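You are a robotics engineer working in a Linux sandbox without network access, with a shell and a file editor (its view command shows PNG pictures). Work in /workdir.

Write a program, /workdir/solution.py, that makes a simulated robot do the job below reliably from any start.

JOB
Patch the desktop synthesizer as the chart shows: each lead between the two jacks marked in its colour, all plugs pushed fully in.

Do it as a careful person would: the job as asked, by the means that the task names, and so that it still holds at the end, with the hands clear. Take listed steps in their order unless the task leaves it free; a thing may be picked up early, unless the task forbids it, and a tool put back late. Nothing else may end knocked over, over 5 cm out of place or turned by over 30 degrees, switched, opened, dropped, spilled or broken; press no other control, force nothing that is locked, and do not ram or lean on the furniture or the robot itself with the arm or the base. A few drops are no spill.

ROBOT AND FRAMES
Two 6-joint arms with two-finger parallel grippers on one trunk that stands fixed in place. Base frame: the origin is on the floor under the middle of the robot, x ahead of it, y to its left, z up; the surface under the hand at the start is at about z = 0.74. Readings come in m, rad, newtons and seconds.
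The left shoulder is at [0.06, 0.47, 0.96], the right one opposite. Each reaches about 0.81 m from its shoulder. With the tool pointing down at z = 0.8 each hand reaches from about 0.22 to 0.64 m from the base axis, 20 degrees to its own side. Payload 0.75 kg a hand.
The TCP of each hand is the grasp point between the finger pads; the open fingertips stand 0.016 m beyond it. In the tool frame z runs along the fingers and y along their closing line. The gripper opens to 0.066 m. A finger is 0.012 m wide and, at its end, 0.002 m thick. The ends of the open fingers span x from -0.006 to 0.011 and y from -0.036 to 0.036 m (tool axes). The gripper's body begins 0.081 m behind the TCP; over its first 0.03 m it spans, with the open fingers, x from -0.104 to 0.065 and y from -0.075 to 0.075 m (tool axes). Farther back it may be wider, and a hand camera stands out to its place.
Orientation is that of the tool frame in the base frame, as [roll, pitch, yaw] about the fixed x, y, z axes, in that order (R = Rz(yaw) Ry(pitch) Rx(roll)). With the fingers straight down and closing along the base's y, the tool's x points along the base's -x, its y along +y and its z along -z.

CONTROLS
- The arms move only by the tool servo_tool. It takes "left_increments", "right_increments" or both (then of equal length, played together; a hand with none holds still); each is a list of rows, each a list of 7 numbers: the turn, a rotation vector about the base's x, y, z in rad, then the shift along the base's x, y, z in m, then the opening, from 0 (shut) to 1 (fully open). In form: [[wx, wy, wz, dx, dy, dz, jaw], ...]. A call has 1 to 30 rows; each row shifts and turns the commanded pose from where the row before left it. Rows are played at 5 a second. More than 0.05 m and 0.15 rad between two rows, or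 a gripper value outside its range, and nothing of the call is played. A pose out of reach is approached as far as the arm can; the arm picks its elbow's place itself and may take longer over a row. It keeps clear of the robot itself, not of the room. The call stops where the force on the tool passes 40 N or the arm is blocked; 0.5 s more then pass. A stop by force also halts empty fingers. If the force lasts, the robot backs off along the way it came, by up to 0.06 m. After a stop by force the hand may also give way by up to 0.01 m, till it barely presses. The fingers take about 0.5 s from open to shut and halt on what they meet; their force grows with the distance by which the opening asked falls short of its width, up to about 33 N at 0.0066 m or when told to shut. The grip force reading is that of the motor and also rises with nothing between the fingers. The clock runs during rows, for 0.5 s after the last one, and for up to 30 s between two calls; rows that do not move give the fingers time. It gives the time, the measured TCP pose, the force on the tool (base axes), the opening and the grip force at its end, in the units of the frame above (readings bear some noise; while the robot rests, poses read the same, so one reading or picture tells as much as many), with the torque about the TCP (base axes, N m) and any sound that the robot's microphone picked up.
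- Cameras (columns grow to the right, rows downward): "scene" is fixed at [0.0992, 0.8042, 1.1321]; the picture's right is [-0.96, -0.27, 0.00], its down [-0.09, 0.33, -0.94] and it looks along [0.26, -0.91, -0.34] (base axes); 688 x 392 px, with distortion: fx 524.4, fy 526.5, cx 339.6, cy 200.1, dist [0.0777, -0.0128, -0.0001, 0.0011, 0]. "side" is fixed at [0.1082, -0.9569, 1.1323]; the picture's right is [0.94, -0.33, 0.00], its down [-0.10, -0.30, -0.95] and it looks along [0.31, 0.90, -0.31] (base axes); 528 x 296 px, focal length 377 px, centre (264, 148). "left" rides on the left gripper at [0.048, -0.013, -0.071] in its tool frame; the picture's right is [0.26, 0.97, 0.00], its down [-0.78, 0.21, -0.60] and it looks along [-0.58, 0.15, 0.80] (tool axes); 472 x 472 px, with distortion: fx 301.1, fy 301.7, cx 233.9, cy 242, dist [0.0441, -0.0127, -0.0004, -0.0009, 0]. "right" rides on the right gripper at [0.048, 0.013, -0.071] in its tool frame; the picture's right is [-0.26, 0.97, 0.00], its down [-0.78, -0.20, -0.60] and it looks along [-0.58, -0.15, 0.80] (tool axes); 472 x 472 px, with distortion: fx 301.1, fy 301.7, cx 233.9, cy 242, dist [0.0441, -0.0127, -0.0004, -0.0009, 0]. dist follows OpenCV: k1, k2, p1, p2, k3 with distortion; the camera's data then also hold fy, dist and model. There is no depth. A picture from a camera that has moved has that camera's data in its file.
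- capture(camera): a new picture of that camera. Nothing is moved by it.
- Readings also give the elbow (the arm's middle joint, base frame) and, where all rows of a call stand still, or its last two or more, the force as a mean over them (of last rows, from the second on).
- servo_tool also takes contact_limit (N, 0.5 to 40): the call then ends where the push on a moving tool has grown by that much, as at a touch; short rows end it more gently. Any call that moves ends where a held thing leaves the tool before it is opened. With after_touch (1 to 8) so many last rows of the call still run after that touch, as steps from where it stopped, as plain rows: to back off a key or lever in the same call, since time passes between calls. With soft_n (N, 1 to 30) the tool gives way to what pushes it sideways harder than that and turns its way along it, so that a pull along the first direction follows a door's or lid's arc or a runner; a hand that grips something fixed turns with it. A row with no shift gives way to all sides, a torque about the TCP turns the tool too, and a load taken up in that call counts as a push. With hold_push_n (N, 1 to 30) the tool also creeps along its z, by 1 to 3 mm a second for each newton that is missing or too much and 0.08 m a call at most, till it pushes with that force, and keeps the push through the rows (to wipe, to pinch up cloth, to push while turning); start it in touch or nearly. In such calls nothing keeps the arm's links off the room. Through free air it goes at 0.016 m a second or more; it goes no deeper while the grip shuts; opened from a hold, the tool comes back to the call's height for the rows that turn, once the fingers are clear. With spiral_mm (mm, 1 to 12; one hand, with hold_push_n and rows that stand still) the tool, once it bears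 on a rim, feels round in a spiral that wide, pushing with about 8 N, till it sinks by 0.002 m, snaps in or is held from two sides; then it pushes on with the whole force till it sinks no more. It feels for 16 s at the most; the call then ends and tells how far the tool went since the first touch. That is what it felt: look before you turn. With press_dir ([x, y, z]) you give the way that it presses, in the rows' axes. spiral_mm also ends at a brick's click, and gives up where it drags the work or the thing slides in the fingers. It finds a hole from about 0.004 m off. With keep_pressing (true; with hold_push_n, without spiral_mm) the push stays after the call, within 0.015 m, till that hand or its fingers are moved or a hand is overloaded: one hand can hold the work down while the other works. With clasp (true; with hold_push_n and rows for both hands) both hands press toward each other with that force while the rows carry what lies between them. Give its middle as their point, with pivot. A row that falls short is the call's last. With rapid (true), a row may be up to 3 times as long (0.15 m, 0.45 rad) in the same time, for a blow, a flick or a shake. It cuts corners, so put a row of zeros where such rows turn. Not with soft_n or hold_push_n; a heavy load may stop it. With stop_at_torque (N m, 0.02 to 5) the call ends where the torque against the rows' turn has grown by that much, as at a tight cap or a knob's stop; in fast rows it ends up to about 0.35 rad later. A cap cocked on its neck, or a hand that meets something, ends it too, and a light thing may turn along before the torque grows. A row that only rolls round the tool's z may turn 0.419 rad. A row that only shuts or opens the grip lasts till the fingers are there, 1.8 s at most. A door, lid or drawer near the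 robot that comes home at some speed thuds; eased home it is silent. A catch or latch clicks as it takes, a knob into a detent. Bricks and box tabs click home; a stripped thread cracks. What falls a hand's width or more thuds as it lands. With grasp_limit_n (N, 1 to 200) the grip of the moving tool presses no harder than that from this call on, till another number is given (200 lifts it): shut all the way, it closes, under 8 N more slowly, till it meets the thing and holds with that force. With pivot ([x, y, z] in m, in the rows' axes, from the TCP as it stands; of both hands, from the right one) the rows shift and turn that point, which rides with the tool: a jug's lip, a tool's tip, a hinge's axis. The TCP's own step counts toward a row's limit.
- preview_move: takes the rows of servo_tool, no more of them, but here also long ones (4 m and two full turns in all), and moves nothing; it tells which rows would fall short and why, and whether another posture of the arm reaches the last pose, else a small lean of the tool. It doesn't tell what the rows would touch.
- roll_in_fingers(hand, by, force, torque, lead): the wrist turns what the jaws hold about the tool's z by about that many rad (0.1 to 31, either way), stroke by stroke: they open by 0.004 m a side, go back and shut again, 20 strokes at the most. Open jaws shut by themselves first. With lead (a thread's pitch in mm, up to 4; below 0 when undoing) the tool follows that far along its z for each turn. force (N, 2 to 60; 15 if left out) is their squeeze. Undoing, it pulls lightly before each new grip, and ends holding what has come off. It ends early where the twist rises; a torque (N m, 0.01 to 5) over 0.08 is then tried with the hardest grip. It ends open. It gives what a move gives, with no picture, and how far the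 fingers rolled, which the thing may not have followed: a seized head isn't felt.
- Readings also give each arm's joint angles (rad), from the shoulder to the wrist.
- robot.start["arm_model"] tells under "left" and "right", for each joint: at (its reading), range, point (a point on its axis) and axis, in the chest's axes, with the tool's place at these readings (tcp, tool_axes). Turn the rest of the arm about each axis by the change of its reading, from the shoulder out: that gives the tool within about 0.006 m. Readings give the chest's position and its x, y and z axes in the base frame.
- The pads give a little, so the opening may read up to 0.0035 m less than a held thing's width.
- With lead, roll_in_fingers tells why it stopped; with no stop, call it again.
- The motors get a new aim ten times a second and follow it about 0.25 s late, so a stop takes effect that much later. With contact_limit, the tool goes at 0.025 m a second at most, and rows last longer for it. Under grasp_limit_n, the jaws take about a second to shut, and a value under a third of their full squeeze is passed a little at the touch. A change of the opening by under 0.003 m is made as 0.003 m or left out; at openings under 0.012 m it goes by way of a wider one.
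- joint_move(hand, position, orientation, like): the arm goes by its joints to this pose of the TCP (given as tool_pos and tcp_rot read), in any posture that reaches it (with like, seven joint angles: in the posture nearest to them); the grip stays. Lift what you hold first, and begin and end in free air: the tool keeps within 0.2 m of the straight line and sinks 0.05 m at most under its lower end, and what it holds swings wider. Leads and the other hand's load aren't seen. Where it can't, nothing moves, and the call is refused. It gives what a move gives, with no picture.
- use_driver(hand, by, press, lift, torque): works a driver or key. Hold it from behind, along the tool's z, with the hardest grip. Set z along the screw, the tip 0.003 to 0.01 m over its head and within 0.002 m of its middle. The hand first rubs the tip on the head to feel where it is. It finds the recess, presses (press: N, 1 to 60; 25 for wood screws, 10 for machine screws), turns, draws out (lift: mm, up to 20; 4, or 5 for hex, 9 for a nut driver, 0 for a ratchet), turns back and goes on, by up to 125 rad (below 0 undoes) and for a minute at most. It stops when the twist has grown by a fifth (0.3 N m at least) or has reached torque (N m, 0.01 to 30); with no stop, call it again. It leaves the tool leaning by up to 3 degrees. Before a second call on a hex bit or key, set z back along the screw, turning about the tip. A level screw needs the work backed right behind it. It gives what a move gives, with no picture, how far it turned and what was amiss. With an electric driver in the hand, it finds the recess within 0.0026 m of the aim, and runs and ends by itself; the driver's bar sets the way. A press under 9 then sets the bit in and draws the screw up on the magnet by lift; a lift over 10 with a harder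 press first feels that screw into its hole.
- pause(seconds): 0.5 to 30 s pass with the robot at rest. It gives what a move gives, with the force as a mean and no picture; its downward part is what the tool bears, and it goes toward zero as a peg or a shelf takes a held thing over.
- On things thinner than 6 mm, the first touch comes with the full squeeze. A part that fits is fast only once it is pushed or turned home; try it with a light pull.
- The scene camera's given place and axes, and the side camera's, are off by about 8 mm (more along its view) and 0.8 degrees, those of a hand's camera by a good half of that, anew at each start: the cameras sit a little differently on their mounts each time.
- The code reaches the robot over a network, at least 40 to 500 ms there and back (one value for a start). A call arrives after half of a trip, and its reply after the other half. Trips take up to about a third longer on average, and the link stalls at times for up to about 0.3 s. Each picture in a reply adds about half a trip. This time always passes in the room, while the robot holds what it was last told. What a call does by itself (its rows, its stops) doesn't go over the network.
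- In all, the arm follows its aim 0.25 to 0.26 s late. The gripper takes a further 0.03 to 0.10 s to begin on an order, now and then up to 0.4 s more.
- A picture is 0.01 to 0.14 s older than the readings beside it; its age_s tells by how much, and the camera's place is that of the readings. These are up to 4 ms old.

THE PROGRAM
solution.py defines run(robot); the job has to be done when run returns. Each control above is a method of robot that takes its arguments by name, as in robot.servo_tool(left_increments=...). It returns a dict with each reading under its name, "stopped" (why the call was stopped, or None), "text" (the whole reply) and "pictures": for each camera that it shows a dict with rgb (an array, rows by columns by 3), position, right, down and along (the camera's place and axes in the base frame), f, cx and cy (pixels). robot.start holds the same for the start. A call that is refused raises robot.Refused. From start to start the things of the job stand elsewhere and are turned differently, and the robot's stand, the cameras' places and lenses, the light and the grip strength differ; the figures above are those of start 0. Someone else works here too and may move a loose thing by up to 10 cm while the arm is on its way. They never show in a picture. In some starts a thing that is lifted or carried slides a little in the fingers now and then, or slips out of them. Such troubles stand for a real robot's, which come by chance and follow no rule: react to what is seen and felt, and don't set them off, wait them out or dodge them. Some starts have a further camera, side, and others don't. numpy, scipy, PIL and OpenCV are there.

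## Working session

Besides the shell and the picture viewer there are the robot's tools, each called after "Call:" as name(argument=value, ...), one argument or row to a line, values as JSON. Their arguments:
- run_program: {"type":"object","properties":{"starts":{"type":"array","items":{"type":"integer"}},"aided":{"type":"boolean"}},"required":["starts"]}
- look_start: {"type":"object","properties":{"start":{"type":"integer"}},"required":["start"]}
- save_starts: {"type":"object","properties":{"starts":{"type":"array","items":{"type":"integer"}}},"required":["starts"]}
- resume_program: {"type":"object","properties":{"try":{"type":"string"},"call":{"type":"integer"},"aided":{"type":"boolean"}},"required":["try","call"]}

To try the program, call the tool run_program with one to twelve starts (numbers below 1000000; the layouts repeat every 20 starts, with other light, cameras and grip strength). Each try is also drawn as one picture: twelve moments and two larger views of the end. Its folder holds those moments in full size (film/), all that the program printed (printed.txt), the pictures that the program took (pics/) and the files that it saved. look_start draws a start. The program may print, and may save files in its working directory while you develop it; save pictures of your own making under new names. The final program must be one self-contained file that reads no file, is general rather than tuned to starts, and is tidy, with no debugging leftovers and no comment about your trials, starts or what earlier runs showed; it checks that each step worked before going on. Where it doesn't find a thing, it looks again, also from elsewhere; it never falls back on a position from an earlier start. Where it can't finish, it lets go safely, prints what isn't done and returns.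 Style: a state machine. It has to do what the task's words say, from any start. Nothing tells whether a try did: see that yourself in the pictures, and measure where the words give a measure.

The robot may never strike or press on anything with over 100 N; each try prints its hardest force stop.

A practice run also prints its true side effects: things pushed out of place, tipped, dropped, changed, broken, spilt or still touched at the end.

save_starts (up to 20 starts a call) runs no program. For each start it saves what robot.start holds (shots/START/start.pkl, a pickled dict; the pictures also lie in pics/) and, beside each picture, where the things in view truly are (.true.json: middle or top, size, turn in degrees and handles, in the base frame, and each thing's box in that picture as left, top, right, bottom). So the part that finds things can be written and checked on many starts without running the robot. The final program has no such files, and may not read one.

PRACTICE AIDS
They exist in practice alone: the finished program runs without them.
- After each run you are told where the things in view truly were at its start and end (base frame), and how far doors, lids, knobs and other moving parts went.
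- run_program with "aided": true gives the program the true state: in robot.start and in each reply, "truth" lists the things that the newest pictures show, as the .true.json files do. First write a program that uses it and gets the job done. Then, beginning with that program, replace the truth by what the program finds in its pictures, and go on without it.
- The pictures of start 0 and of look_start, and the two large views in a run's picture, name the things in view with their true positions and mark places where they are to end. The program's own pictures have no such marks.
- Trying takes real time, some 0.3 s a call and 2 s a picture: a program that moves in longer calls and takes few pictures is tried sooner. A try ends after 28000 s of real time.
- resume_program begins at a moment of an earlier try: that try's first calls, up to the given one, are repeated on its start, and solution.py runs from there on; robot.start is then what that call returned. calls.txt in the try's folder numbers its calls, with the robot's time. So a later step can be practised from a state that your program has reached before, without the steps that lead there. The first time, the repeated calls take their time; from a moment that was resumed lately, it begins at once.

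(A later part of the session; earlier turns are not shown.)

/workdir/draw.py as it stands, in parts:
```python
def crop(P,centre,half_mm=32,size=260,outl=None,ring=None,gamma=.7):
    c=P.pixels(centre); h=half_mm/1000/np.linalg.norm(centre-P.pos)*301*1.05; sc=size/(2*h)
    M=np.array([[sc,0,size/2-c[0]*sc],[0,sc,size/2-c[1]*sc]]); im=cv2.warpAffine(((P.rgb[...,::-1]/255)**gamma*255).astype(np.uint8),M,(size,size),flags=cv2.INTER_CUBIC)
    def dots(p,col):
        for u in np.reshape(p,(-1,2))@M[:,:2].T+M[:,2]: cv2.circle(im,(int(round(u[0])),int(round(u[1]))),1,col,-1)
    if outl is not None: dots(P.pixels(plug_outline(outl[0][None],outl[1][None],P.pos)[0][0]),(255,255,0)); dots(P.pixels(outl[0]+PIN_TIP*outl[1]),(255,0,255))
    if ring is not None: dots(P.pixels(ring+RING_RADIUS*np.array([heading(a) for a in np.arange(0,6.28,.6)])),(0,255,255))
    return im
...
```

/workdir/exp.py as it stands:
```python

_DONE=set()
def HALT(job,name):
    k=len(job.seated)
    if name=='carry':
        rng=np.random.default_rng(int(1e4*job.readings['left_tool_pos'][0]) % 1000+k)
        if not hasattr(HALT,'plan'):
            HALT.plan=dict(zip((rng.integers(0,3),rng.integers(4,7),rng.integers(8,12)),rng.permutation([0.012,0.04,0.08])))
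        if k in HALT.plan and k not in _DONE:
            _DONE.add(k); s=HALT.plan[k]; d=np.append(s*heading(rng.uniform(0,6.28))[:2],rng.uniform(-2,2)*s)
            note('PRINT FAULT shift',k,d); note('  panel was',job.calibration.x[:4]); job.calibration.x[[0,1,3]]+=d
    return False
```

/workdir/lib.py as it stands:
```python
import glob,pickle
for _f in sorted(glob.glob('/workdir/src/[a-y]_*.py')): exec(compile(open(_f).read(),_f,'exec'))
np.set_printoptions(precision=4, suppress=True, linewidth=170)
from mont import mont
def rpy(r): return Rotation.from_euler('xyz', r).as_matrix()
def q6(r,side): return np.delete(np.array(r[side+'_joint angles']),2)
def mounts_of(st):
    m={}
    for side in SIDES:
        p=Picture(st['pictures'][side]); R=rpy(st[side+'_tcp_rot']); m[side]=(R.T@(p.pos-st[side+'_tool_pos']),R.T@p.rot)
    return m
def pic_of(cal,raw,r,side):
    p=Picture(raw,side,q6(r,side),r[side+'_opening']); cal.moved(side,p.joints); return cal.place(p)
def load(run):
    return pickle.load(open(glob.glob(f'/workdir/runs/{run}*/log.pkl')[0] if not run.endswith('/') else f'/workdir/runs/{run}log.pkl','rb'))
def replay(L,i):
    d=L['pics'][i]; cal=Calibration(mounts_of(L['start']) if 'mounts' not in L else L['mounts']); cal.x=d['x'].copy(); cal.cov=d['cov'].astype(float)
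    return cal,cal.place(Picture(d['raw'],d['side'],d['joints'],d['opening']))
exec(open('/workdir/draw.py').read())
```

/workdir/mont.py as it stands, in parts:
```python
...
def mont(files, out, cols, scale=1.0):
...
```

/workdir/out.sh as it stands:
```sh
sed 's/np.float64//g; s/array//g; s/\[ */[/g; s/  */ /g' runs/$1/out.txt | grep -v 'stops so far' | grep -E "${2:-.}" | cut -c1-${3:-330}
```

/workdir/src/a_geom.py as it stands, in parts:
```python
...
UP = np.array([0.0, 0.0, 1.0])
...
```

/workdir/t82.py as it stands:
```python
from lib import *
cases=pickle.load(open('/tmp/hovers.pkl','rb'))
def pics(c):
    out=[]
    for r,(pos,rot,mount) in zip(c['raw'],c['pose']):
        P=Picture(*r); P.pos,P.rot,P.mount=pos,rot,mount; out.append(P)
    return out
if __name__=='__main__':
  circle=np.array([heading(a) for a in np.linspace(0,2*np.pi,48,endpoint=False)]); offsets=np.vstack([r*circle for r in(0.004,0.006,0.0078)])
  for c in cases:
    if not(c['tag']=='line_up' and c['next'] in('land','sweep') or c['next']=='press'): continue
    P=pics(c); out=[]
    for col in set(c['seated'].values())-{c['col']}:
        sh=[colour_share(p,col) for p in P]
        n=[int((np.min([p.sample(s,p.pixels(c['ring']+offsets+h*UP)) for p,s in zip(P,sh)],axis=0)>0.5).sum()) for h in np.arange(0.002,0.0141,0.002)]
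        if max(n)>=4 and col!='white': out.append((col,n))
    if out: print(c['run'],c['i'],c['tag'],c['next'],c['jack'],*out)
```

```bash
cd /workdir && sh out.sh 028_start70 . 220 | awk -F'[ p]' '{gsub(/\[/,"",$1)} {print}' | sed -n '/green (2, 1)/,/find white/p' | grep -v settle | head -70; cat > t83.py <<'EOF'
from t82 import *
ims=[]
for run,i in(('028_start70',106),('028_start70',108),('028_start70',120),('028_start70',122),('028_start62',183),('028_start62',185),('030_start64',66),('030_start64',68)):
    c=[c for c in cases if c['run']==run and c['i']==i][0]
    for P in pics(c): ims.append(crop(P,c['ring']+0.008*UP,36,250,ring=c['ring']))
mont(ims,'v/a.png',4,1)
EOF
python3 t83.py
```

```text
287  86] #71 find green (2, 1) left az-0.3 t494
291  88] lying [53, 44] [-40. 283. -37.] yaw140 di -1 moved [0.9 -0.7 -1.3] 
291  88] #73  ick left at0.021 sw1.57 tw0.0 for right az0.1
293  89] lying [80] [-40. 282. -37.] yaw140 di -1 moved [-0.3 -0.7 0.1] 
293  89] lying [82] [-40. 282. -37.] yaw139 di -1 moved [1.1 0.1 0.5] 
296  89] shut left 0.0022 [-2.4 1. 2.8]
297  89] #74 offer 
297  89] meeting axis [-0.9 0.36 -0.25] 0.86 -105 [0.9 0.4 1.7 0.8 0.7 -0.1] [0.7 0.5 1.6 1.3 1. -0.3]
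298  89] #75 take_over 
302  91] meas 2-0- [[52]] 1 held 88.4 [18.4 -2.8 -0. ] 
305  93] meas 2-1+ [[58]] 1 held 88.7 [19.3 -3.7 -0. ] 
308  93] shut right 0.0105 [-4.4 -4.5 0.2]
312  95] meas 0-2- [[49]] 1 held 48.9 [-6.3 -1.3 0.1] 
314  95] #76 carry 
315  95] #77 watch az0.1
318  97] meas 1+2+ [[40, 11]] 0 ti  [-4.9 -2.5 17.6] tilt [-1.1 -2.1] held 48.9 [-6.3 -1.3 0.1] 
321  99] meas 1+1- [[39, 18]] 2 ti  [-5.8 -3.1 17. ] tilt [-1.7 -2.2] held 49.6 [-6.3 -0.8 -0.2] 
321  99] #78 line_u  az0.1
325  101] meas 0-1- [[38, 14]] 2 ti  [-0.3 -0.8 2.3] tilt [-0.1 -0.2] held 49.6 [-6.3 -0.8 -0.2] 
325  101] #79 watch az0.1
328  103] meas 0-2- [[36, 5]] 2 ti  [0.1 0. 2.5] tilt [-0.3 0.1] held 49.6 [-6.3 -0.8 -0.2] 
331  105] meas 0-2- [[36, 7]] 2 ti  [0.5 0.2 2.4] tilt [-0.2 0.1] held 49.6 [-6.3 -0.8 -0.2] 
331  105] #80 line_u  az0.1
335  107] meas 0-3+ [[32, 8]] 2 ti  [-0.3 0.5 2.8] tilt [0.1 0.1] held 49.6 [-6.3 -0.8 -0.2] 
335  107] #81 land 
344  109] meas 0-2- [[28, 16]] 2 ti  [2.2 0.3 -6.1] tilt [0.1 0.3] held 49.6 [-6.3 -0.8 -0.2] 
344  109]  ush 1.2/1(0.7,0.1) 1.8/2(0.8,0.0) 3.0/3(1.1,0.4) 3.3/4(1.5,0.5) 3.6/5(2.0,0.2) 3.9/6(2.4,0.3) 6.1/7(2.2,0.2)
344  109] #82  ress 
359  111] meas 0-2- [[26, 13]] 2 ti  [1.9 0.4 -8.3] tilt [0.3 0. ] held 49.6 [-6.3 -0.8 -0.2] 
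359  111]  ush 6.2/9(2.2,0.4) 6.2/11(2.2,0.5) 6.3/13(2.1,0.5) 6.4/15(2.1,0.5) 6.6/17(2.3,0.6) 7.1/19(2.0,0.4) 7.2/21(2.0,0.4) 7.2/23(2.0,0.4) 7.4/26(2.0,0.4) 7.6/28(2.0,0.3) 7.8/30(2.0,0.4) 8.2/32(1.9,0.3)
359  111] #83 draw_out 
366  111]  ush -0.2/-3(-0.0,-0.2) -1.6/-5(-0.3,-0.5) -8.3/-4(0.2,0.2) -15.1/-3(0.8,0.9) -19.6/-3(0.2,-0.3)
366  111] #84 carry 
368  111] #85 watch az0.1
371  113] meas 1+2+ [[37, 14]] 0 ti  [-3.1 -1.4 19.5] tilt [-0.3 -0.2] held 49.6 [-6.3 -0.8 -0.2] 
374  115] meas 1+1- [[39, 21]] 2 ti  [-4.6 -1.5 19.1] tilt [-4.9 -0.4] held 54.1 [-6. -2. -0.1] 
377  117] meas 1+2- [[41, 22], [41, 22]] 4 ti  [-4.6 -0.8 18.6] tilt [-4. -0.2] held 53.3 [-5.9 -1.6 -0.1] 
380  119] meas 1+3+ [[44, 30], [43, 28]] 6 ti  [-4.9 -1.2 18.1] tilt [-3.9 -0.3] held 53.1 [-5.8 -1.5 -0.1] 
380  119] #86 line_u  az0.1
386  121] meas 0-3- [[37, 9]] 6 ti  [0.8 0.5 2.9] tilt [0.2 0.2] held 53.1 [-5.8 -1.5 -0.1] 
386  121] #87 land 
394  123] meas 0-3- [[21, 10]] 6 ti  [0.5 0. -6.5] tilt [0. 0.] held 53.1 [-5.8 -1.5 -0.1] 
394  123]  ush 2.2/0(0.5,0.4) 2.5/2(0.5,0.4) 2.7/3(0.7,0.7) 3.6/4(0.6,0.5) 4.0/5(0.7,0.7) 6.5/5(0.6,0.1)
394  123] #88  ress 
398  123] TEXT ['heard: sna ']
399  123]  ush 7.8/6(0.6,0.4) 8.6/8(0.9,0.7) 9.0/10(0.8,0.7) 13.2/10(0.6,0.4)!
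399  123] #89 release 
401  123] #90 check 
404  125] standing (2, 1) -0.3 [37 12] 
405  125] #92 find blue (1, 2) right az0.3 t659
409  127] lying [68, 65] [-38. -310. -37.] yaw-128 di 1 moved [0.4 0.5 -0.5] 
409  127] #94  ick right at-0.005 sw0.86 tw-0.12 for right az0.3
411  128] lying [64] [-39. -310. -37.] yaw-127 di 1 moved [-0.6 -0.1 0.1] 
411  128] lying [64] [-39. -310. -37.] yaw-127 di 1 moved [0.6 1. -0.3] 
416  128] shut right 0.0108 [-15.5 -1.5 14.7]
417  128] #95 carry 
419  128] #96 watch az0.3
422  130] meas 1+3+ [[40, 38]] 2 ti  [1.7 -1.8 12.8] tilt [3. -1.2] held 46.6 [-6.7 -0.5 -0.2] 
422  130] #97 line_u  az0.3
426  132] meas 1+2+ [[40, 39], [41, 32]] 4 ti  [0.5 -0.5 3.5] tilt [0.3 0. ] held 46.4 [-6.7 -0.6 -0.2] 
426  132] #98 land 
434  134] meas 1+2+ [[31, 36], [29, 33]] 6 ti  [0.6 0.1 -7.2] tilt [-1. 0.2] held 47.4 [-6.8 -0.6 -0.2] 
434  134]  ush 1.1/1(0.5,0.1) 1.2/2(0.9,0.4) 1.4/3(1.0,0.5) 2.8/4(1.1,0.0) 3.8/5(1.3,0.1) 6.7/5(1.4,0.2)
434  134] #99  ress 
438  134] TEXT ['heard: sna ']
439  134]  ush 7.6/6(1.3,0.2) 8.3/8(1.3,-0.0) 8.8/10(1.3,-0.1) 13.5/9(0.9,-0.2)!
439  134] #100 release 
441  134] #101 check 
444  136] standing (1, 2) 0.4 [51 52] 
445  136] #103 find white (3, 2) left az-0.5 t730
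```

View /workdir/v/a.png

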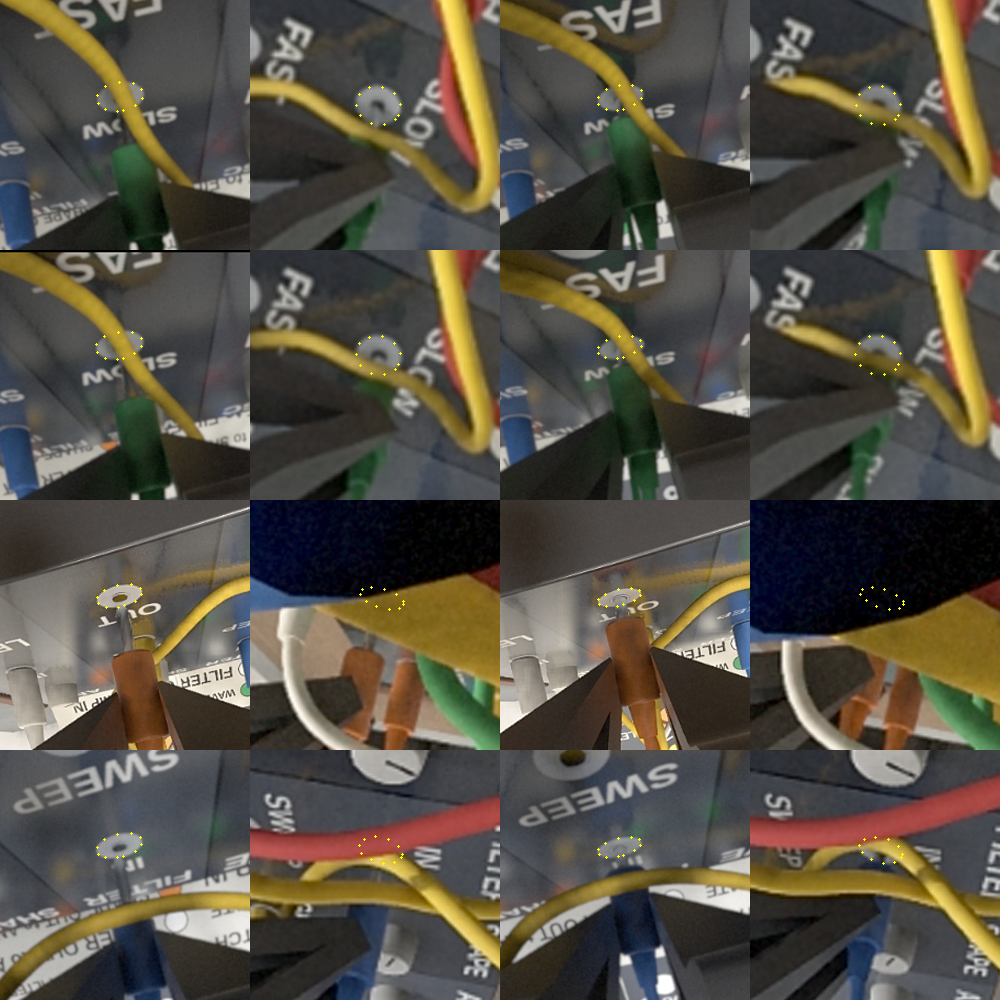

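```bash
cd /workdir; : > exp.py; sh mk.sh; wc -l src/*.py; cat mk.sh; cat src/p_job.py
```

```text
   156 src/a_geom.py
    90 src/b_cam.py
   145 src/c_calib.py
   148 src/d_panel.py
    72 src/e_fingers.py
   233 src/f_plugs.py
    53 src/g_chart.py
   104 src/k_room.py
   272 src/m_hand.py
   262 src/n_plan.py
   592 src/p_job.py
  2127 total
cat src/[a-y]_*.py dev.py exp.py > solution.py


# --------------------------------------------------------------------------
# The job
# --------------------------------------------------------------------------

CLEARANCE = 0.006                       # of each finger from a lying plug: little, so that no cable is caught with it
HOVER = 0.003                           # height of the pin's tip over the jack while it is lined up
# Where to aim, ahead of the hand and to its left, when a pin that seems well aimed misses the hole.
NUDGES = [(0, 0, 0), (-0.001, 0, 0), (0.001, 0, 0), (0, 0.001, 0), (0, -0.001, 0)]
# Where the synthesizer is looked for, from where it is expected: ahead, and outward on the side of the hand that looks.
PANEL_OFFSETS = [(0, 0.02), (0, 0.12), (0, -0.08), (-0.08, 0.02), (0.08, 0.02), (0.08, 0.2), (-0.08, 0.2), (0.08, -0.16), (-0.08, -0.16)]
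# Places round the synthesizer, in the panel's frame, where a plug is looked for.
SEARCH_PLACES = [(x, sign * y) for sign in (-1, 1)
                 for x, y in ((-0.12, 0.28), (-0.13, 0.09), (0.0, 0.27), (0.0, 0.08), (0.1, 0.28), (-0.05, 0.42), (0.1, 0.1))]
# The azimuth, lean and distance from which they are looked at, search after search.
SEARCH_VIEWS = [(0.1, -0.3, 0.23), (0.5, -0.1, 0.22), (-0.3, -0.45, 0.25)]
CLEAR = 48                              # so many points of a lying plug's outline show when it is seen well
# From how far out along the panel, and with what azimuth, each hand looks the plugs over at the end.
INSPECTION_VIEWS = [(0.09, 0.0), (0.05, 0.65), (-0.04, 0.4)]
MOST_VISITS, MOST_FAILURES, MOST_INSPECTIONS, MOST_EMERGENCIES, MOST_HOLD_UPS = 12, 5, 4, 3, 8
TIME_ALLOWED = 7200


def mounts_of(readings):
    """Each hand camera's pose in its tool's frame, as the robot states it."""
    mounts = {}
    for side in SIDES:
        picture = Picture(readings["pictures"][side])
        rot = Rotation.from_euler("xyz", readings[f"{side}_tcp_rot"]).as_matrix()
        mounts[side] = rot.T @ (picture.pos - readings[f"{side}_tool_pos"]), rot.T @ picture.rot
    return mounts


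class Job:
    """A state machine: each state is a method that does one step, checks it and gives the next state."""

    def __init__(self, robot):
        self.troubles = (Trouble, robot.Refused)
        self.readings = dict(robot.start)
        self.calibration = Calibration(mounts_of(self.readings))
        self.hands = {side: Hand(robot, side, self.calibration, self.readings) for side in SIDES}
        self.patch = {}                                     # jack -> colour, from the chart
        self.seated = {}                                    # jack -> colour, once the plug is home
        self.proud = set()                                  # jacks whose plug would not go all the way in
        self.lying = {colour: [] for colour in COLOURS}     # the free plugs, as last seen
        self.doubted = []                                   # places where a closer look showed no plug
        self.visits = Counter()                             # to each state, since a jack was last chosen
        self.failures = Counter()                           # at each jack
        self.inspections = self.emergencies = 0
        self.jack = self.way = None                         # the task at hand
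        self.plug = self.grip = self.meeting = None         # the plug to take, how, and where to pass it on
        self.held = None                                    # the plug in the fingers, in tool axes
        self.views = []                                     # what is seen of it since it last shifted
        self.pictures = ()                                  # the last ones of it, by either hand
        self.swing_seen = None                              # its swing, if that was seen from close by
        self.watches = []                                   # poses left from which to watch it go in
        self.aim = self.push = None                         # where its tip is aimed, from the jack; its way down
        self.snapped = False                                # whether it was heard to snap in

    def run(self):
        state = self.survey
        while state is not None:
            self.visits[state.__name__] += 1
            try:
                if self.visits[state.__name__] > MOST_VISITS:
                    raise Trouble(f"the step {state.__name__} gets no further")
                state = state()
            except self.troubles as trouble:
                print(f"Trouble: {trouble}")
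                state = self.recover if self.visits["recover"] < 4 else self.let_go if not self.visits["let_go"] else None
        self.report()

    @property
    def hand(self):
        return self.hands[self.grip.side]

    @property
    def other(self):
        return self.hands[OTHER[self.grip.side]]

    @property
    def colour(self):
        return self.patch[self.jack]

    @property
    def filled_rings(self):
        return [self.calibration.jack(jack) for jack in self.seated]

    def alone(self, side):
        """The hand of this side, with the other one out of its way."""
        self.hands[OTHER[side]].park()
        return self.hands[side]

    def look(self, hand):
        picture = hand.look()
        picture.jacks = track_panel(self.calibration, picture, self.seated)
        return picture

    def look_from(self, hand, local, azimuth, lean, distance, row=130):
        """A picture of a place in the panel's frame; the azimuth counts toward the robot's middle."""
        hand.jaw = FULL_OPENING
        hand.travel(hand.view_of(self.calibration.from_panel(local), azimuth * INWARD[hand.side], lean, distance, row), pace=0.04)
        return self.look(hand)

    # ---- getting to know the place ----

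    def survey(self):
        for side in SIDES:
            hand = self.alone(side)
            outward = -INWARD[side]
            for x, y in PANEL_OFFSETS:
                target = self.calibration.from_panel([x, outward * y, 0])
                hand.travel(hand.view_of(target, -0.26 * outward, 0.1, 0.3, 150), pace=0.04)
                if len(locate_panel(self.calibration, hand.look())) >= 5:
                    break
            else:
                raise Trouble("the synthesizer was not found")
            self.look_from(hand, [0, 0.05 * outward, 0], -0.3, 0.55, 0.24, 100)
            self.look_from(hand, [-0.03, 0.15 * outward, 0], 0.0, -0.45, 0.2, 150)
            picture = self.look_from(hand, [-0.115, 0.28 * outward, LYING_Z - PANEL_Z], 0.0, -0.5, 0.2, 120)
            measure_fingers(self.calibration, picture)
            for colour in COLOURS:
                self.lying[colour] = (self.plugs_in(picture, colour, 42) or self.lying[colour])[:2]
        return self.study_chart

    def study_chart(self):
        nearer = "left" if self.calibration.centre[1] > 0 else "right"
        marks = {}
        for lean, distance, row in ((0.6, 0.38, 90), (0.5, 0.36, 75), (0.75, 0.38, 155), (0.8, 0.33, 110)):
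            for side in (nearer, OTHER[nearer]):
                marks.update(read_chart(self.calibration, self.look_from(self.alone(side), CHART_MIDDLE, 0.1, lean, distance, row)))
                if Counter(marks.values()) == Counter(2 * COLOURS):
                    self.patch = marks
                    return self.choose
        raise Trouble("the chart could not be read")

    # ---- finding and taking a plug ----

    def ways_for(self, jack, side):
        return ways_in(self.hands[side], jack, held_with(Grip(side, ON_BARREL, SWING, 0.0)))

    def cost_of(self, way):
        return way.cost + sum(way.blockers[jack] for jack in self.seated if jack != self.jack)

    def choose(self):
        if self.readings["time"] > TIME_ALLOWED or sum(hand.hold_ups for hand in self.hands.values()) > MOST_HOLD_UPS:
            return self.finish
        fetching = {(colour, side): min((cost for plug in plugs for cost, _ in grip_choices(self.hands, plug, side, self.seated)),
                                        default=3 * PASSING_COST)
                    for colour, plugs in self.lying.items() for side in SIDES}
        ways = {jack: [way._replace(cost=way.cost + fetching[colour, side]) for side in SIDES for way in self.ways_for(jack, side)]
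                for jack, colour in self.patch.items() if jack not in self.seated and self.failures[jack] < MOST_FAILURES}
        ways = {jack: ways[jack] for jack in ways if ways[jack]}
        if not ways:
            return self.inspect
        self.jack = next_jack(self.calibration, ways, self.patch, self.seated, self.lying)
        self.way = min(ways[self.jack], key=self.cost_of)
        self.visits, self.doubted = Counter(), []
        return self.find

    def plugs_in(self, picture, colour, least):
        """The free plugs of a colour that a picture shows at least this clearly, the clearest first."""
        calibration, view = self.calibration, View(picture)
        near = picture.on_level([picture.centre - [0, 90]], LYING_Z)[0]
        standing = [calibration.jack(jack) + height * UP for jack in self.seated if self.seated[jack] == colour
                    for height in (-0.01, 0.0, 0.01, 0.02)]
        found = []
        for floor in (MAT_Z, PANEL_Z):
            for likeness, middle, axis in find_lying_plugs(picture, colour, near, 0.2, floor + BARREL_RADIUS):
                sight = unit(middle - picture.pos)
                if (likeness > 0.65 and floor_under(calibration, middle) == floor and on_desk(calibration, middle)
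                        and all(np.linalg.norm(np.cross(point - picture.pos, sight)) > 0.008 for point in standing)):
                    clearness, plug = self.fitted([view], Plug(colour, middle, axis))
                    found.append((likeness * clearness, plug))
        return [plug for clearness, plug in sorted(found, key=lambda entry: -entry[0]) if clearness > least]

    @staticmethod
    def fitted(views, plug):
        """How clearly these views show a lying plug's outline, and the plug's pose by that outline."""
        middles, axes = fit_lying_plug(views, plug.middle, plug.axis)
        scores = [view.match(middles, axes)[0] for view in views]
        return max(scores[0] - 10, np.mean(scores)), Plug(plug.colour, middles[0], axes[0])

    def find(self):
        known = [self.calibration.to_panel(plug.middle)[:2] for plug in self.lying[self.colour]]
        start = known[0] if known else grid_place(self.jack)[:2]
        fits = []
        for place in known + sorted(SEARCH_PLACES, key=lambda place: np.linalg.norm(start - place)):
            fits = sorted(fits + self.search(place), key=lambda fit: -fit[0])
            if fits and fits[0][0] > CLEAR:
                break
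        least = CLEAR if fits and fits[0][0] > CLEAR else CLEAR - 3 * self.failures[self.jack]
        self.lying[self.colour] = [plug for clearness, plug in fits if clearness > least][:2]
        if not self.lying[self.colour]:
            raise Trouble(f"no free {self.colour} plug was found")
        return self.plan_grip

    def search(self, place):
        """Look for free plugs round a place in the panel's frame, from two sides: (clearness, plug)."""
        calibration, failures, local = self.calibration, self.failures[self.jack], [*place, LYING_Z - PANEL_Z]
        y = calibration.from_panel(local)[1]
        hand = self.alone(self.way.side if abs(y) < 0.15 else "left" if y > 0 else "right")
        pictures = [self.look_from(hand, local, *SEARCH_VIEWS[failures % len(SEARCH_VIEWS)])]
        plugs = self.plugs_in(pictures[0], self.colour, 32 - 2 * failures)[:3]
        pose = orbit_pose(hand, plugs[0], self.seated) if plugs else None
        if pose is not None:
            hand.move(pose, pace=0.03)
            pictures.append(self.look(hand))
        views = [View(calibration.place(picture)) for picture in pictures]
        return [(clearness - 10 * sum(np.linalg.norm(plug.middle - other) < 0.02 for other in self.doubted), plug)
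                for clearness, plug in (self.fitted(views, plug) for plug in plugs)]

    def plan_grip(self):
        ring, options = self.calibration.jack(self.jack), []
        for side in SIDES:
            way = min(self.ways_for(self.jack, side), key=self.cost_of, default=None)
            for plug in self.lying[self.colour] if way else []:
                options += [(self.cost_of(way) + cost + np.linalg.norm(plug.middle - ring) / 0.03, way, plug, grip)
                            for cost, grip in grip_choices(self.hands, plug, side, self.seated)]
        if not options:
            raise Trouble(f"the {self.colour} plug can't be gripped where it lies")
        _, self.way, self.plug, self.grip = min(options, key=lambda option: option[0])
        return self.pick

    def sight_plug(self, hand, plug):
        """Look again at a lying plug from close by; None if it is no longer there."""
        picture = hand.look()
        measure_fingers(self.calibration, picture)
        seen = [middle for _, middle, _ in find_lying_plugs(picture, plug.colour, plug.middle, 0.055, plug.middle[2])]
        near = [middle for middle in seen if np.linalg.norm(middle - plug.middle) < 0.012]
        fits = [self.fitted([View(picture)], plug._replace(middle=middle)) for middle in [plug.middle] + near]
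        clearness, found = max(fits, key=lambda fit: fit[0])
        return found if clearness > CLEAR - 3 - 3 * self.failures[self.jack] and found.axis @ plug.axis > 0.95 else None

    def pick(self):
        hand, calibration = self.alone(self.grip.side), self.calibration
        hand.jaw = PICK_OPENING
        hand.travel(shifted(pick_pose(calibration, self.plug, self.grip), 0.03 * UP))
        plug = self.sight_plug(hand, self.plug)
        if plug is None:
            self.doubted.append(self.plug.middle)
            hand.setbacks.append(hand.joints)
            return self.find
        hand.jaw, pose = gripped_width(self.grip) + 2 * CLEARANCE, pick_pose(calibration, plug, self.grip)
        hand.settle(shifted(pose, 0.012 * UP), 0.004)
        off = hand.settle(pose, 0.0017)
        if np.linalg.norm(off) > 0.0045:
            raise Trouble(f"the fingers did not get round the {self.colour} plug")
        if hand.reading("ft_force")[2] > BEARING_FORCE / 2:
            hand.rise(0.001)
        self.take(self.grip)
        self.lying[self.colour] = [other for other in self.lying[self.colour] if np.linalg.norm(other.middle - self.plug.middle) > 0.011]
        hand.rise(0.025)
        return self.next_with_plug()

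    def take(self, grip):
        hand = self.hands[grip.side]
        hand.set_jaw(0.0)
        if not hand.holds(gripped_width(grip)):
            raise Trouble(f"the {self.colour} plug was missed")
        self.grip, self.held, self.views, self.swing_seen = grip, held_with(grip, self.colour), [], None
< truncated lines 277-299 >
...fted(pick_pose(self.calibration, laid, grip), 0.002 * UP)
        hand.travel(shifted(pose, 0.025 * UP), pace=0.025)
        hand.settle(shifted(pose, 0.008 * UP), 0.004)
        hand.settle(pose, 0.01)
        hand.set_jaw(PICK_OPENING)
        self.held = None
        self.lying[self.colour] = [laid] + self.lying[self.colour][:1]
        hand.rise(0.025)
        return self.find_panel if self.visits["recover"] else self.find

    # ---- passing it from hand to hand ----

    def offer(self):
        self.alone(self.grip.side)
        self.meeting = best_meeting(self.hand, self.other, self.held, self.grip, self.anchor())
        self.hand.travel(self.meeting.pose, pace=0.025)
        self.check_hold()
        return self.take_over

    def take_over(self):
        giver, taker, (_, grip, roll) = self.hand, self.other, self.meeting

        def target():
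            return taking_pose(self.held, giver.pose(), grip, roll)

        taker.jaw = FULL_OPENING
        taker.travel(drawn_back(target(), 3 * STAND_OFF))
        taker.jaw = PICK_OPENING
        for distance in (1.6 * STAND_OFF, STAND_OFF):
            taker.move(drawn_back(target(), distance), pace=0.012)
            self.views = []
            seen = self.measure(own=False, least=38)
            if not seen or taker.posture(target()) is None or taking_gaps(self.held, grip, roll)[1] < 0.015:
                if self.visits["take_over"] > 4:
                    raise Trouble(f"the {self.colour} plug could not be taken from the {giver.side} hand")
                taker.setbacks.append(taker.joints)
                taker.back_off(STAND_OFF)
                return self.offer
        taker.jaw, pose = RELEASE_OPENING, target()
        taker.settle(drawn_back(pose, 0.016), 0.003, -pose[1][:, 2])
        if np.linalg.norm(taker.settle(pose, 0.0017, -pose[1][:, 2])) > 0.004:
            raise Trouble(f"the {taker.side} hand did not get round the {self.colour} plug")
        self.take(grip)
        giver.set_jaw(RELEASE_OPENING)
        giver.back_off(1.6 * STAND_OFF)
        if self.measure(own=False, least=30):
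            self.swing_seen = swing_of(self.held)
        self.views = []
        giver.back_off(STAND_OFF)
        giver.park()
        return self.next_with_plug()

    # ---- putting it in ----

    def over_jack(self, offset):
        return upright_pose(self.held, self.calibration.jack(self.jack) + offset, self.way.azimuth)

    def tip(self):
        """The place of the held plug's tip, from the jack."""
        return placed(self.held.middle + PIN_TIP * self.held.axis, self.hand.pose()) - self.calibration.jack(self.jack)

    def measure(self, own=True, least=17):
        """Look at the held plug and find how it sits in the fingers; gives how clearly the other hand sees it, or 0."""
        holder, other = self.pictures = self.look(self.hand), self.look(self.other)
        frame = self.calibration.place(holder).tool_pos, holder.tool_rot
        views = [View(holder, frame)] * own + [View(other, frame, holder)]
        fit = fit_held_plug(views, self.grip, self.swing_seen)
        scores = [view.match(*fit)[0] for view in views]
        if min(scores) < least:
            return 0.0
        if self.views:
            lasting = fit_held_plug(self.views + views, self.grip, self.swing_seen)
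            if sum(view.match(*lasting)[0] for view in views) > sum(scores) - (10 if min(scores) > 23 else 18):
                fit, views = lasting, self.views[-4:] + views
        self.views, self.held = views, Plug(self.colour, fit[0][0], fit[1][0])
        return scores[-1]

    def carry(self):
        ways = ways_in(self.hand, self.jack, self.held)
        if not ways:
            return self.offer
        self.way = min(ways, key=self.cost_of)
        self.alone(self.grip.side).travel(self.over_jack(0.022 * UP), pace=0.025)
        self.check_hold()
        low = self.over_jack(np.zeros(3))
        self.watches = watch_poses(self.other, low, self.hand.aim_for(low), self.jack, self.seated)[:4]
        self.aim, self.snapped = np.zeros(3), False
        return self.watch

    def jacks_in_place(self):
        """Whether the last pictures show jacks where they are expected, as long as enough are free for that."""
        return len(self.seated) > 5 or sum(len(picture.jacks) for picture in self.pictures) >= 2

    def watch(self):
        while self.watches:
            self.other.jaw = FULL_OPENING
            self.other.travel(self.watches.pop(0), pace=0.035)
            self.check_hold()
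            if self.measure() > (26 if self.swing_seen is None else 0) and self.jacks_in_place():
                return self.line_up
        if not self.jacks_in_place():
            raise Trouble("the jacks are not where they were")
        if not self.views and self.swing_seen is None:
            raise Trouble(f"the {self.colour} plug could not be seen over its jack")
        return self.line_up

    def line_up(self):
        ways = ways_in(self.hand, self.jack, self.held)
        kept = [self.cost_of(way) for way in ways if way.azimuth == self.way.azimuth]
        if not kept or kept[0] > min(map(self.cost_of, ways)) + 1.5 or np.linalg.norm(self.tip()[:2]) > 0.03:
            self.hand.rise(0.015)
            return self.carry
        if self.tip()[2] > 3 * HOVER:
            self.hand.settle(self.over_jack(3 * HOVER * UP), 0.01)
        pose = self.over_jack(self.aim + HOVER * UP)
        self.hand.settle(pose, 0.0012)
        self.check_hold()
        if not self.measure() and self.watches:
            return self.watch
        if self.visits["sweep"] < 4 and cable_at(self.pictures, self.calibration.jack(self.jack)) is not None:
            return self.sweep
        steady = np.linalg.norm(self.over_jack(self.aim + HOVER * UP)[0] - pose[0]) < 0.003
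        return self.land if steady else self.line_up

    def sweep(self):
        """Push a cable that lies at the jack aside with the pin, passing beside the hole."""
        hand, way = self.hand, cable_at(self.pictures, self.calibration.jack(self.jack))
        beside = 0.005 * (-1) ** self.visits["sweep"] * np.cross(UP, way)
        start, end = (self.over_jack(beside + reach * way + 0.0006 * UP) for reach in (-0.008, 0.024))
        hand.settle(shifted(start, 0.006 * UP), 0.003)
        hand.settle(start, 0.001)
        hand.move(end, pace=0.003)
        hand.rise(0.012)
        self.views = []
        return self.line_up

    def land(self):
        self.push = Push(self.hand, self.over_jack(self.aim), self.held.middle)
        self.push.land()
        self.measure()
        tip = self.tip()
        if min(-tip[2], self.push.depth) > 0.003 and np.linalg.norm(tip[:2]) < 0.004:
            return self.press
        if np.linalg.norm(tip[:2]) > 0.001:
            self.aim = np.clip(self.aim - 0.6 * tip * [1, 1, 0], -0.003, 0.003)
        else:
            self.aim = self.aim + rot_z(self.way.azimuth) @ NUDGES[self.visits["land"] % len(NUDGES)]
        self.push.relax()
        self.check_hold()
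        if self.visits["land"] % 3:
            return self.land
        self.hand.rise(0.008)
        return self.watch

    def press(self):
        self.snapped = self.push.press(HOME_DEPTH + 0.008, 30)
        home = self.snapped or (self.measure() and min(-self.tip()[2], self.push.depth) > HOME_DEPTH - 0.0018)
        return self.release if home or self.visits["press"] > 4 else self.draw_out

    def draw_out(self):
        """Draw a plug that would not go home straight out of its jack, to begin afresh."""
        self.push = Push(self.hand, self.hand.pose(), self.held.middle)
        if not self.push.pull(HOME_DEPTH + 0.002, 25):
            return self.press
        self.hand.rise(0.01)
        self.views, self.swing_seen = [], None
        return self.carry

    def release(self):
        hand, self.held = self.hand, None
        self.seated[self.jack] = self.colour
        hand.set_jaw(RELEASE_OPENING)
        hand.back_off(0.025)
        return self.check

    # ---- checking ----

    def check(self):
        """See from two sides whether the plug stands in its jack with its barrel down on the ring."""
        pictures, ring = [self.look(self.hand), self.look(self.other)], self.calibration.jack(self.jack)
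        self.other.park()
        self.plug, scores = standing_plug([View(self.calibration.place(picture)) for picture in pictures], self.colour, ring)
        seen = min(scores) > 22 or (max(scores) > 38 and not self.snapped)
        self.proud.discard(self.jack)
        if not seen and not self.snapped:
            del self.seated[self.jack]
            self.lying[self.colour].insert(0, Plug(self.colour, ring, heading(0.0)))
            raise Trouble(f"the {self.colour} plug did not stay in its jack")
        if seen and self.plug.middle[2] > PANEL_Z + BARREL_HALF + 0.0025:
            self.proud.add(self.jack)
            if self.visits["check"] < 4:
                return self.take_again
        self.hand.withdraw()
        return self.choose

    def take_again(self):
        """Grip a plug that stands in its jack without being home."""
        hand, grip = self.alone(self.way.side), Grip(self.way.side, ON_BARREL, SWING, 0.0)
        pose = upright_pose(held_with(grip), self.plug.middle - PIN_TIP * UP, self.way.azimuth)
        hand.jaw = RELEASE_OPENING
        hand.move(drawn_back(pose, 0.02), pace=0.008)
        hand.settle(pose, 0.002, -pose[1][:, 2])
        self.take(grip)
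        del self.seated[self.jack]
        return self.draw_out

    def inspect(self):
        """Look all the plugs over from low down: a cable that caught on a finger may have drawn one up or out."""
        self.inspections += 1
        pictures = [self.look_from(self.alone(side), [0, -INWARD[side] * y, 0.01], azimuth, 0.7, 0.22)
                    for side in SIDES for y, azimuth in INSPECTION_VIEWS]
        views = [aligned_view(picture, self.filled_rings) for picture in pictures]
        rings = np.vstack([find_rings(picture, self.calibration.centre, 0.08, 0.17) for picture in pictures])
        for jack, colour in list(self.seated.items()):
            ring = self.calibration.jack(jack)
            plug, scores = standing_plug(views, colour, ring)
            if plug.middle[2] > PANEL_Z + BARREL_HALF + 0.004 and sum(scores) > 60:
                self.proud.add(jack)
            elif (np.linalg.norm(rings - ring, axis=1) < 0.004).sum() >= 2:
                del self.seated[jack]
        open_jacks = [jack for jack in self.patch if (jack in self.proud or jack not in self.seated) and self.failures[jack] < MOST_FAILURES]
        if not open_jacks or self.inspections >= MOST_INSPECTIONS:
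            return self.finish
        self.jack, self.visits = min(open_jacks, key=self.failures.__getitem__), Counter()
        return self.revisit if self.jack in self.seated else self.choose

    def revisit(self):
        """Bring both hands back to a plug that seems to have come up, for a close look."""
        self.failures[self.jack] += 2
        ways = [way for side in SIDES for way in self.ways_for(self.jack, side)]
        if not ways:
            raise Trouble(f"the {self.colour} plug is out of reach")
        self.way, self.snapped = min(ways, key=self.cost_of), True
        self.grip = Grip(self.way.side, ON_BARREL, SWING, 0.0)
        low = upright_pose(held_with(self.grip), self.calibration.jack(self.jack) - 0.5 * HOME_DEPTH * UP, self.way.azimuth)
        hand = self.alone(self.way.side)
        hand.jaw, self.other.jaw = RELEASE_OPENING, FULL_OPENING
        hand.travel(drawn_back(low, 0.025), pace=0.025)
        for pose in watch_poses(self.other, low, hand.aim_for(low), self.jack, self.seated)[:1]:
            self.other.travel(pose, pace=0.035)
        return self.check

    # ---- ending ----

    def recover(self):
        """Get clear of whatever went wrong, and put down what is held."""
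        if not self.patch:
            return self.survey
        if self.visits["recover"] == 1:
            self.failures[self.jack] += 1
        at_jack = self.held is not None and np.linalg.norm(self.tip() + 0.006 * UP) < 0.011
        if self.held is not None and not self.hand.holds(gripped_width(self.grip)):
            if at_jack:
                return self.release
            self.lying[self.colour].insert(0, Plug(self.colour, self.hand.pose()[0], heading(0.0)))
            self.held = None
        for hand in self.hands.values():
            if not hand.parked:
                hand.setbacks.append(hand.joints)
                if self.held is None or hand is not self.hand:
                    with suppress(*self.troubles):
                        hand.set_jaw(max(hand.jaw, RELEASE_OPENING))
                        hand.back_off(0.03)
        return self.find_panel if self.held is None else self.draw_out if at_jack and self.tip()[2] < -0.001 else self.lay

    def find_panel(self):
        """See that the synthesizer stands where it is thought to; a look that shows it elsewhere corrects that."""
        for (x, y), side in itertools.product(PANEL_OFFSETS[:5], SIDES):
            with suppress(*self.troubles):
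                picture = self.look_from(self.alone(side), [x, -INWARD[side] * y, 0], 0.26, 0.45, 0.27)
                plugs = home_scores(aligned_view(picture, self.filled_rings), self.filled_rings) > 25
                if 2 * len(picture.jacks) + plugs.sum() >= 6:
                    return self.choose
        print("Trouble: the synthesizer could not be found again")
        return self.finish

    def let_go(self):
        """Nothing else has helped: lower what is held as far as there is room, and open the fingers."""
        self.emergencies += 1
        if self.held is not None:
            with suppress(*self.troubles):
                pose = self.hand.pose()
                self.hand.move(shifted(pose, -room_below(self.calibration, pose, self.seated) * UP), pace=0.01)
        self.held = None
        for hand in self.hands.values():
            hand.set_jaw(PICK_OPENING)
            if not hand.parked:
                with suppress(*self.troubles):
                    hand.withdraw()
        return self.find_panel if self.patch and self.emergencies < MOST_EMERGENCIES else self.finish

    def finish(self):
        for hand in self.hands.values():
            hand.park()
        return None

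    def report(self):
        if not self.patch:
            print("Not done: no lead is patched, as the panel or the chart could not be made out.")
        for (column, row), colour in self.patch.items():
            if (column, row) not in self.seated:
                print(f"Not done: no {colour} plug is in the jack of column {column + 1}, row {row + 1}.")
            elif (column, row) in self.proud:
                print(f"Not done: the {colour} plug in column {column + 1}, row {row + 1} is not fully in.")


def run(robot):
    Job(robot).run()
```

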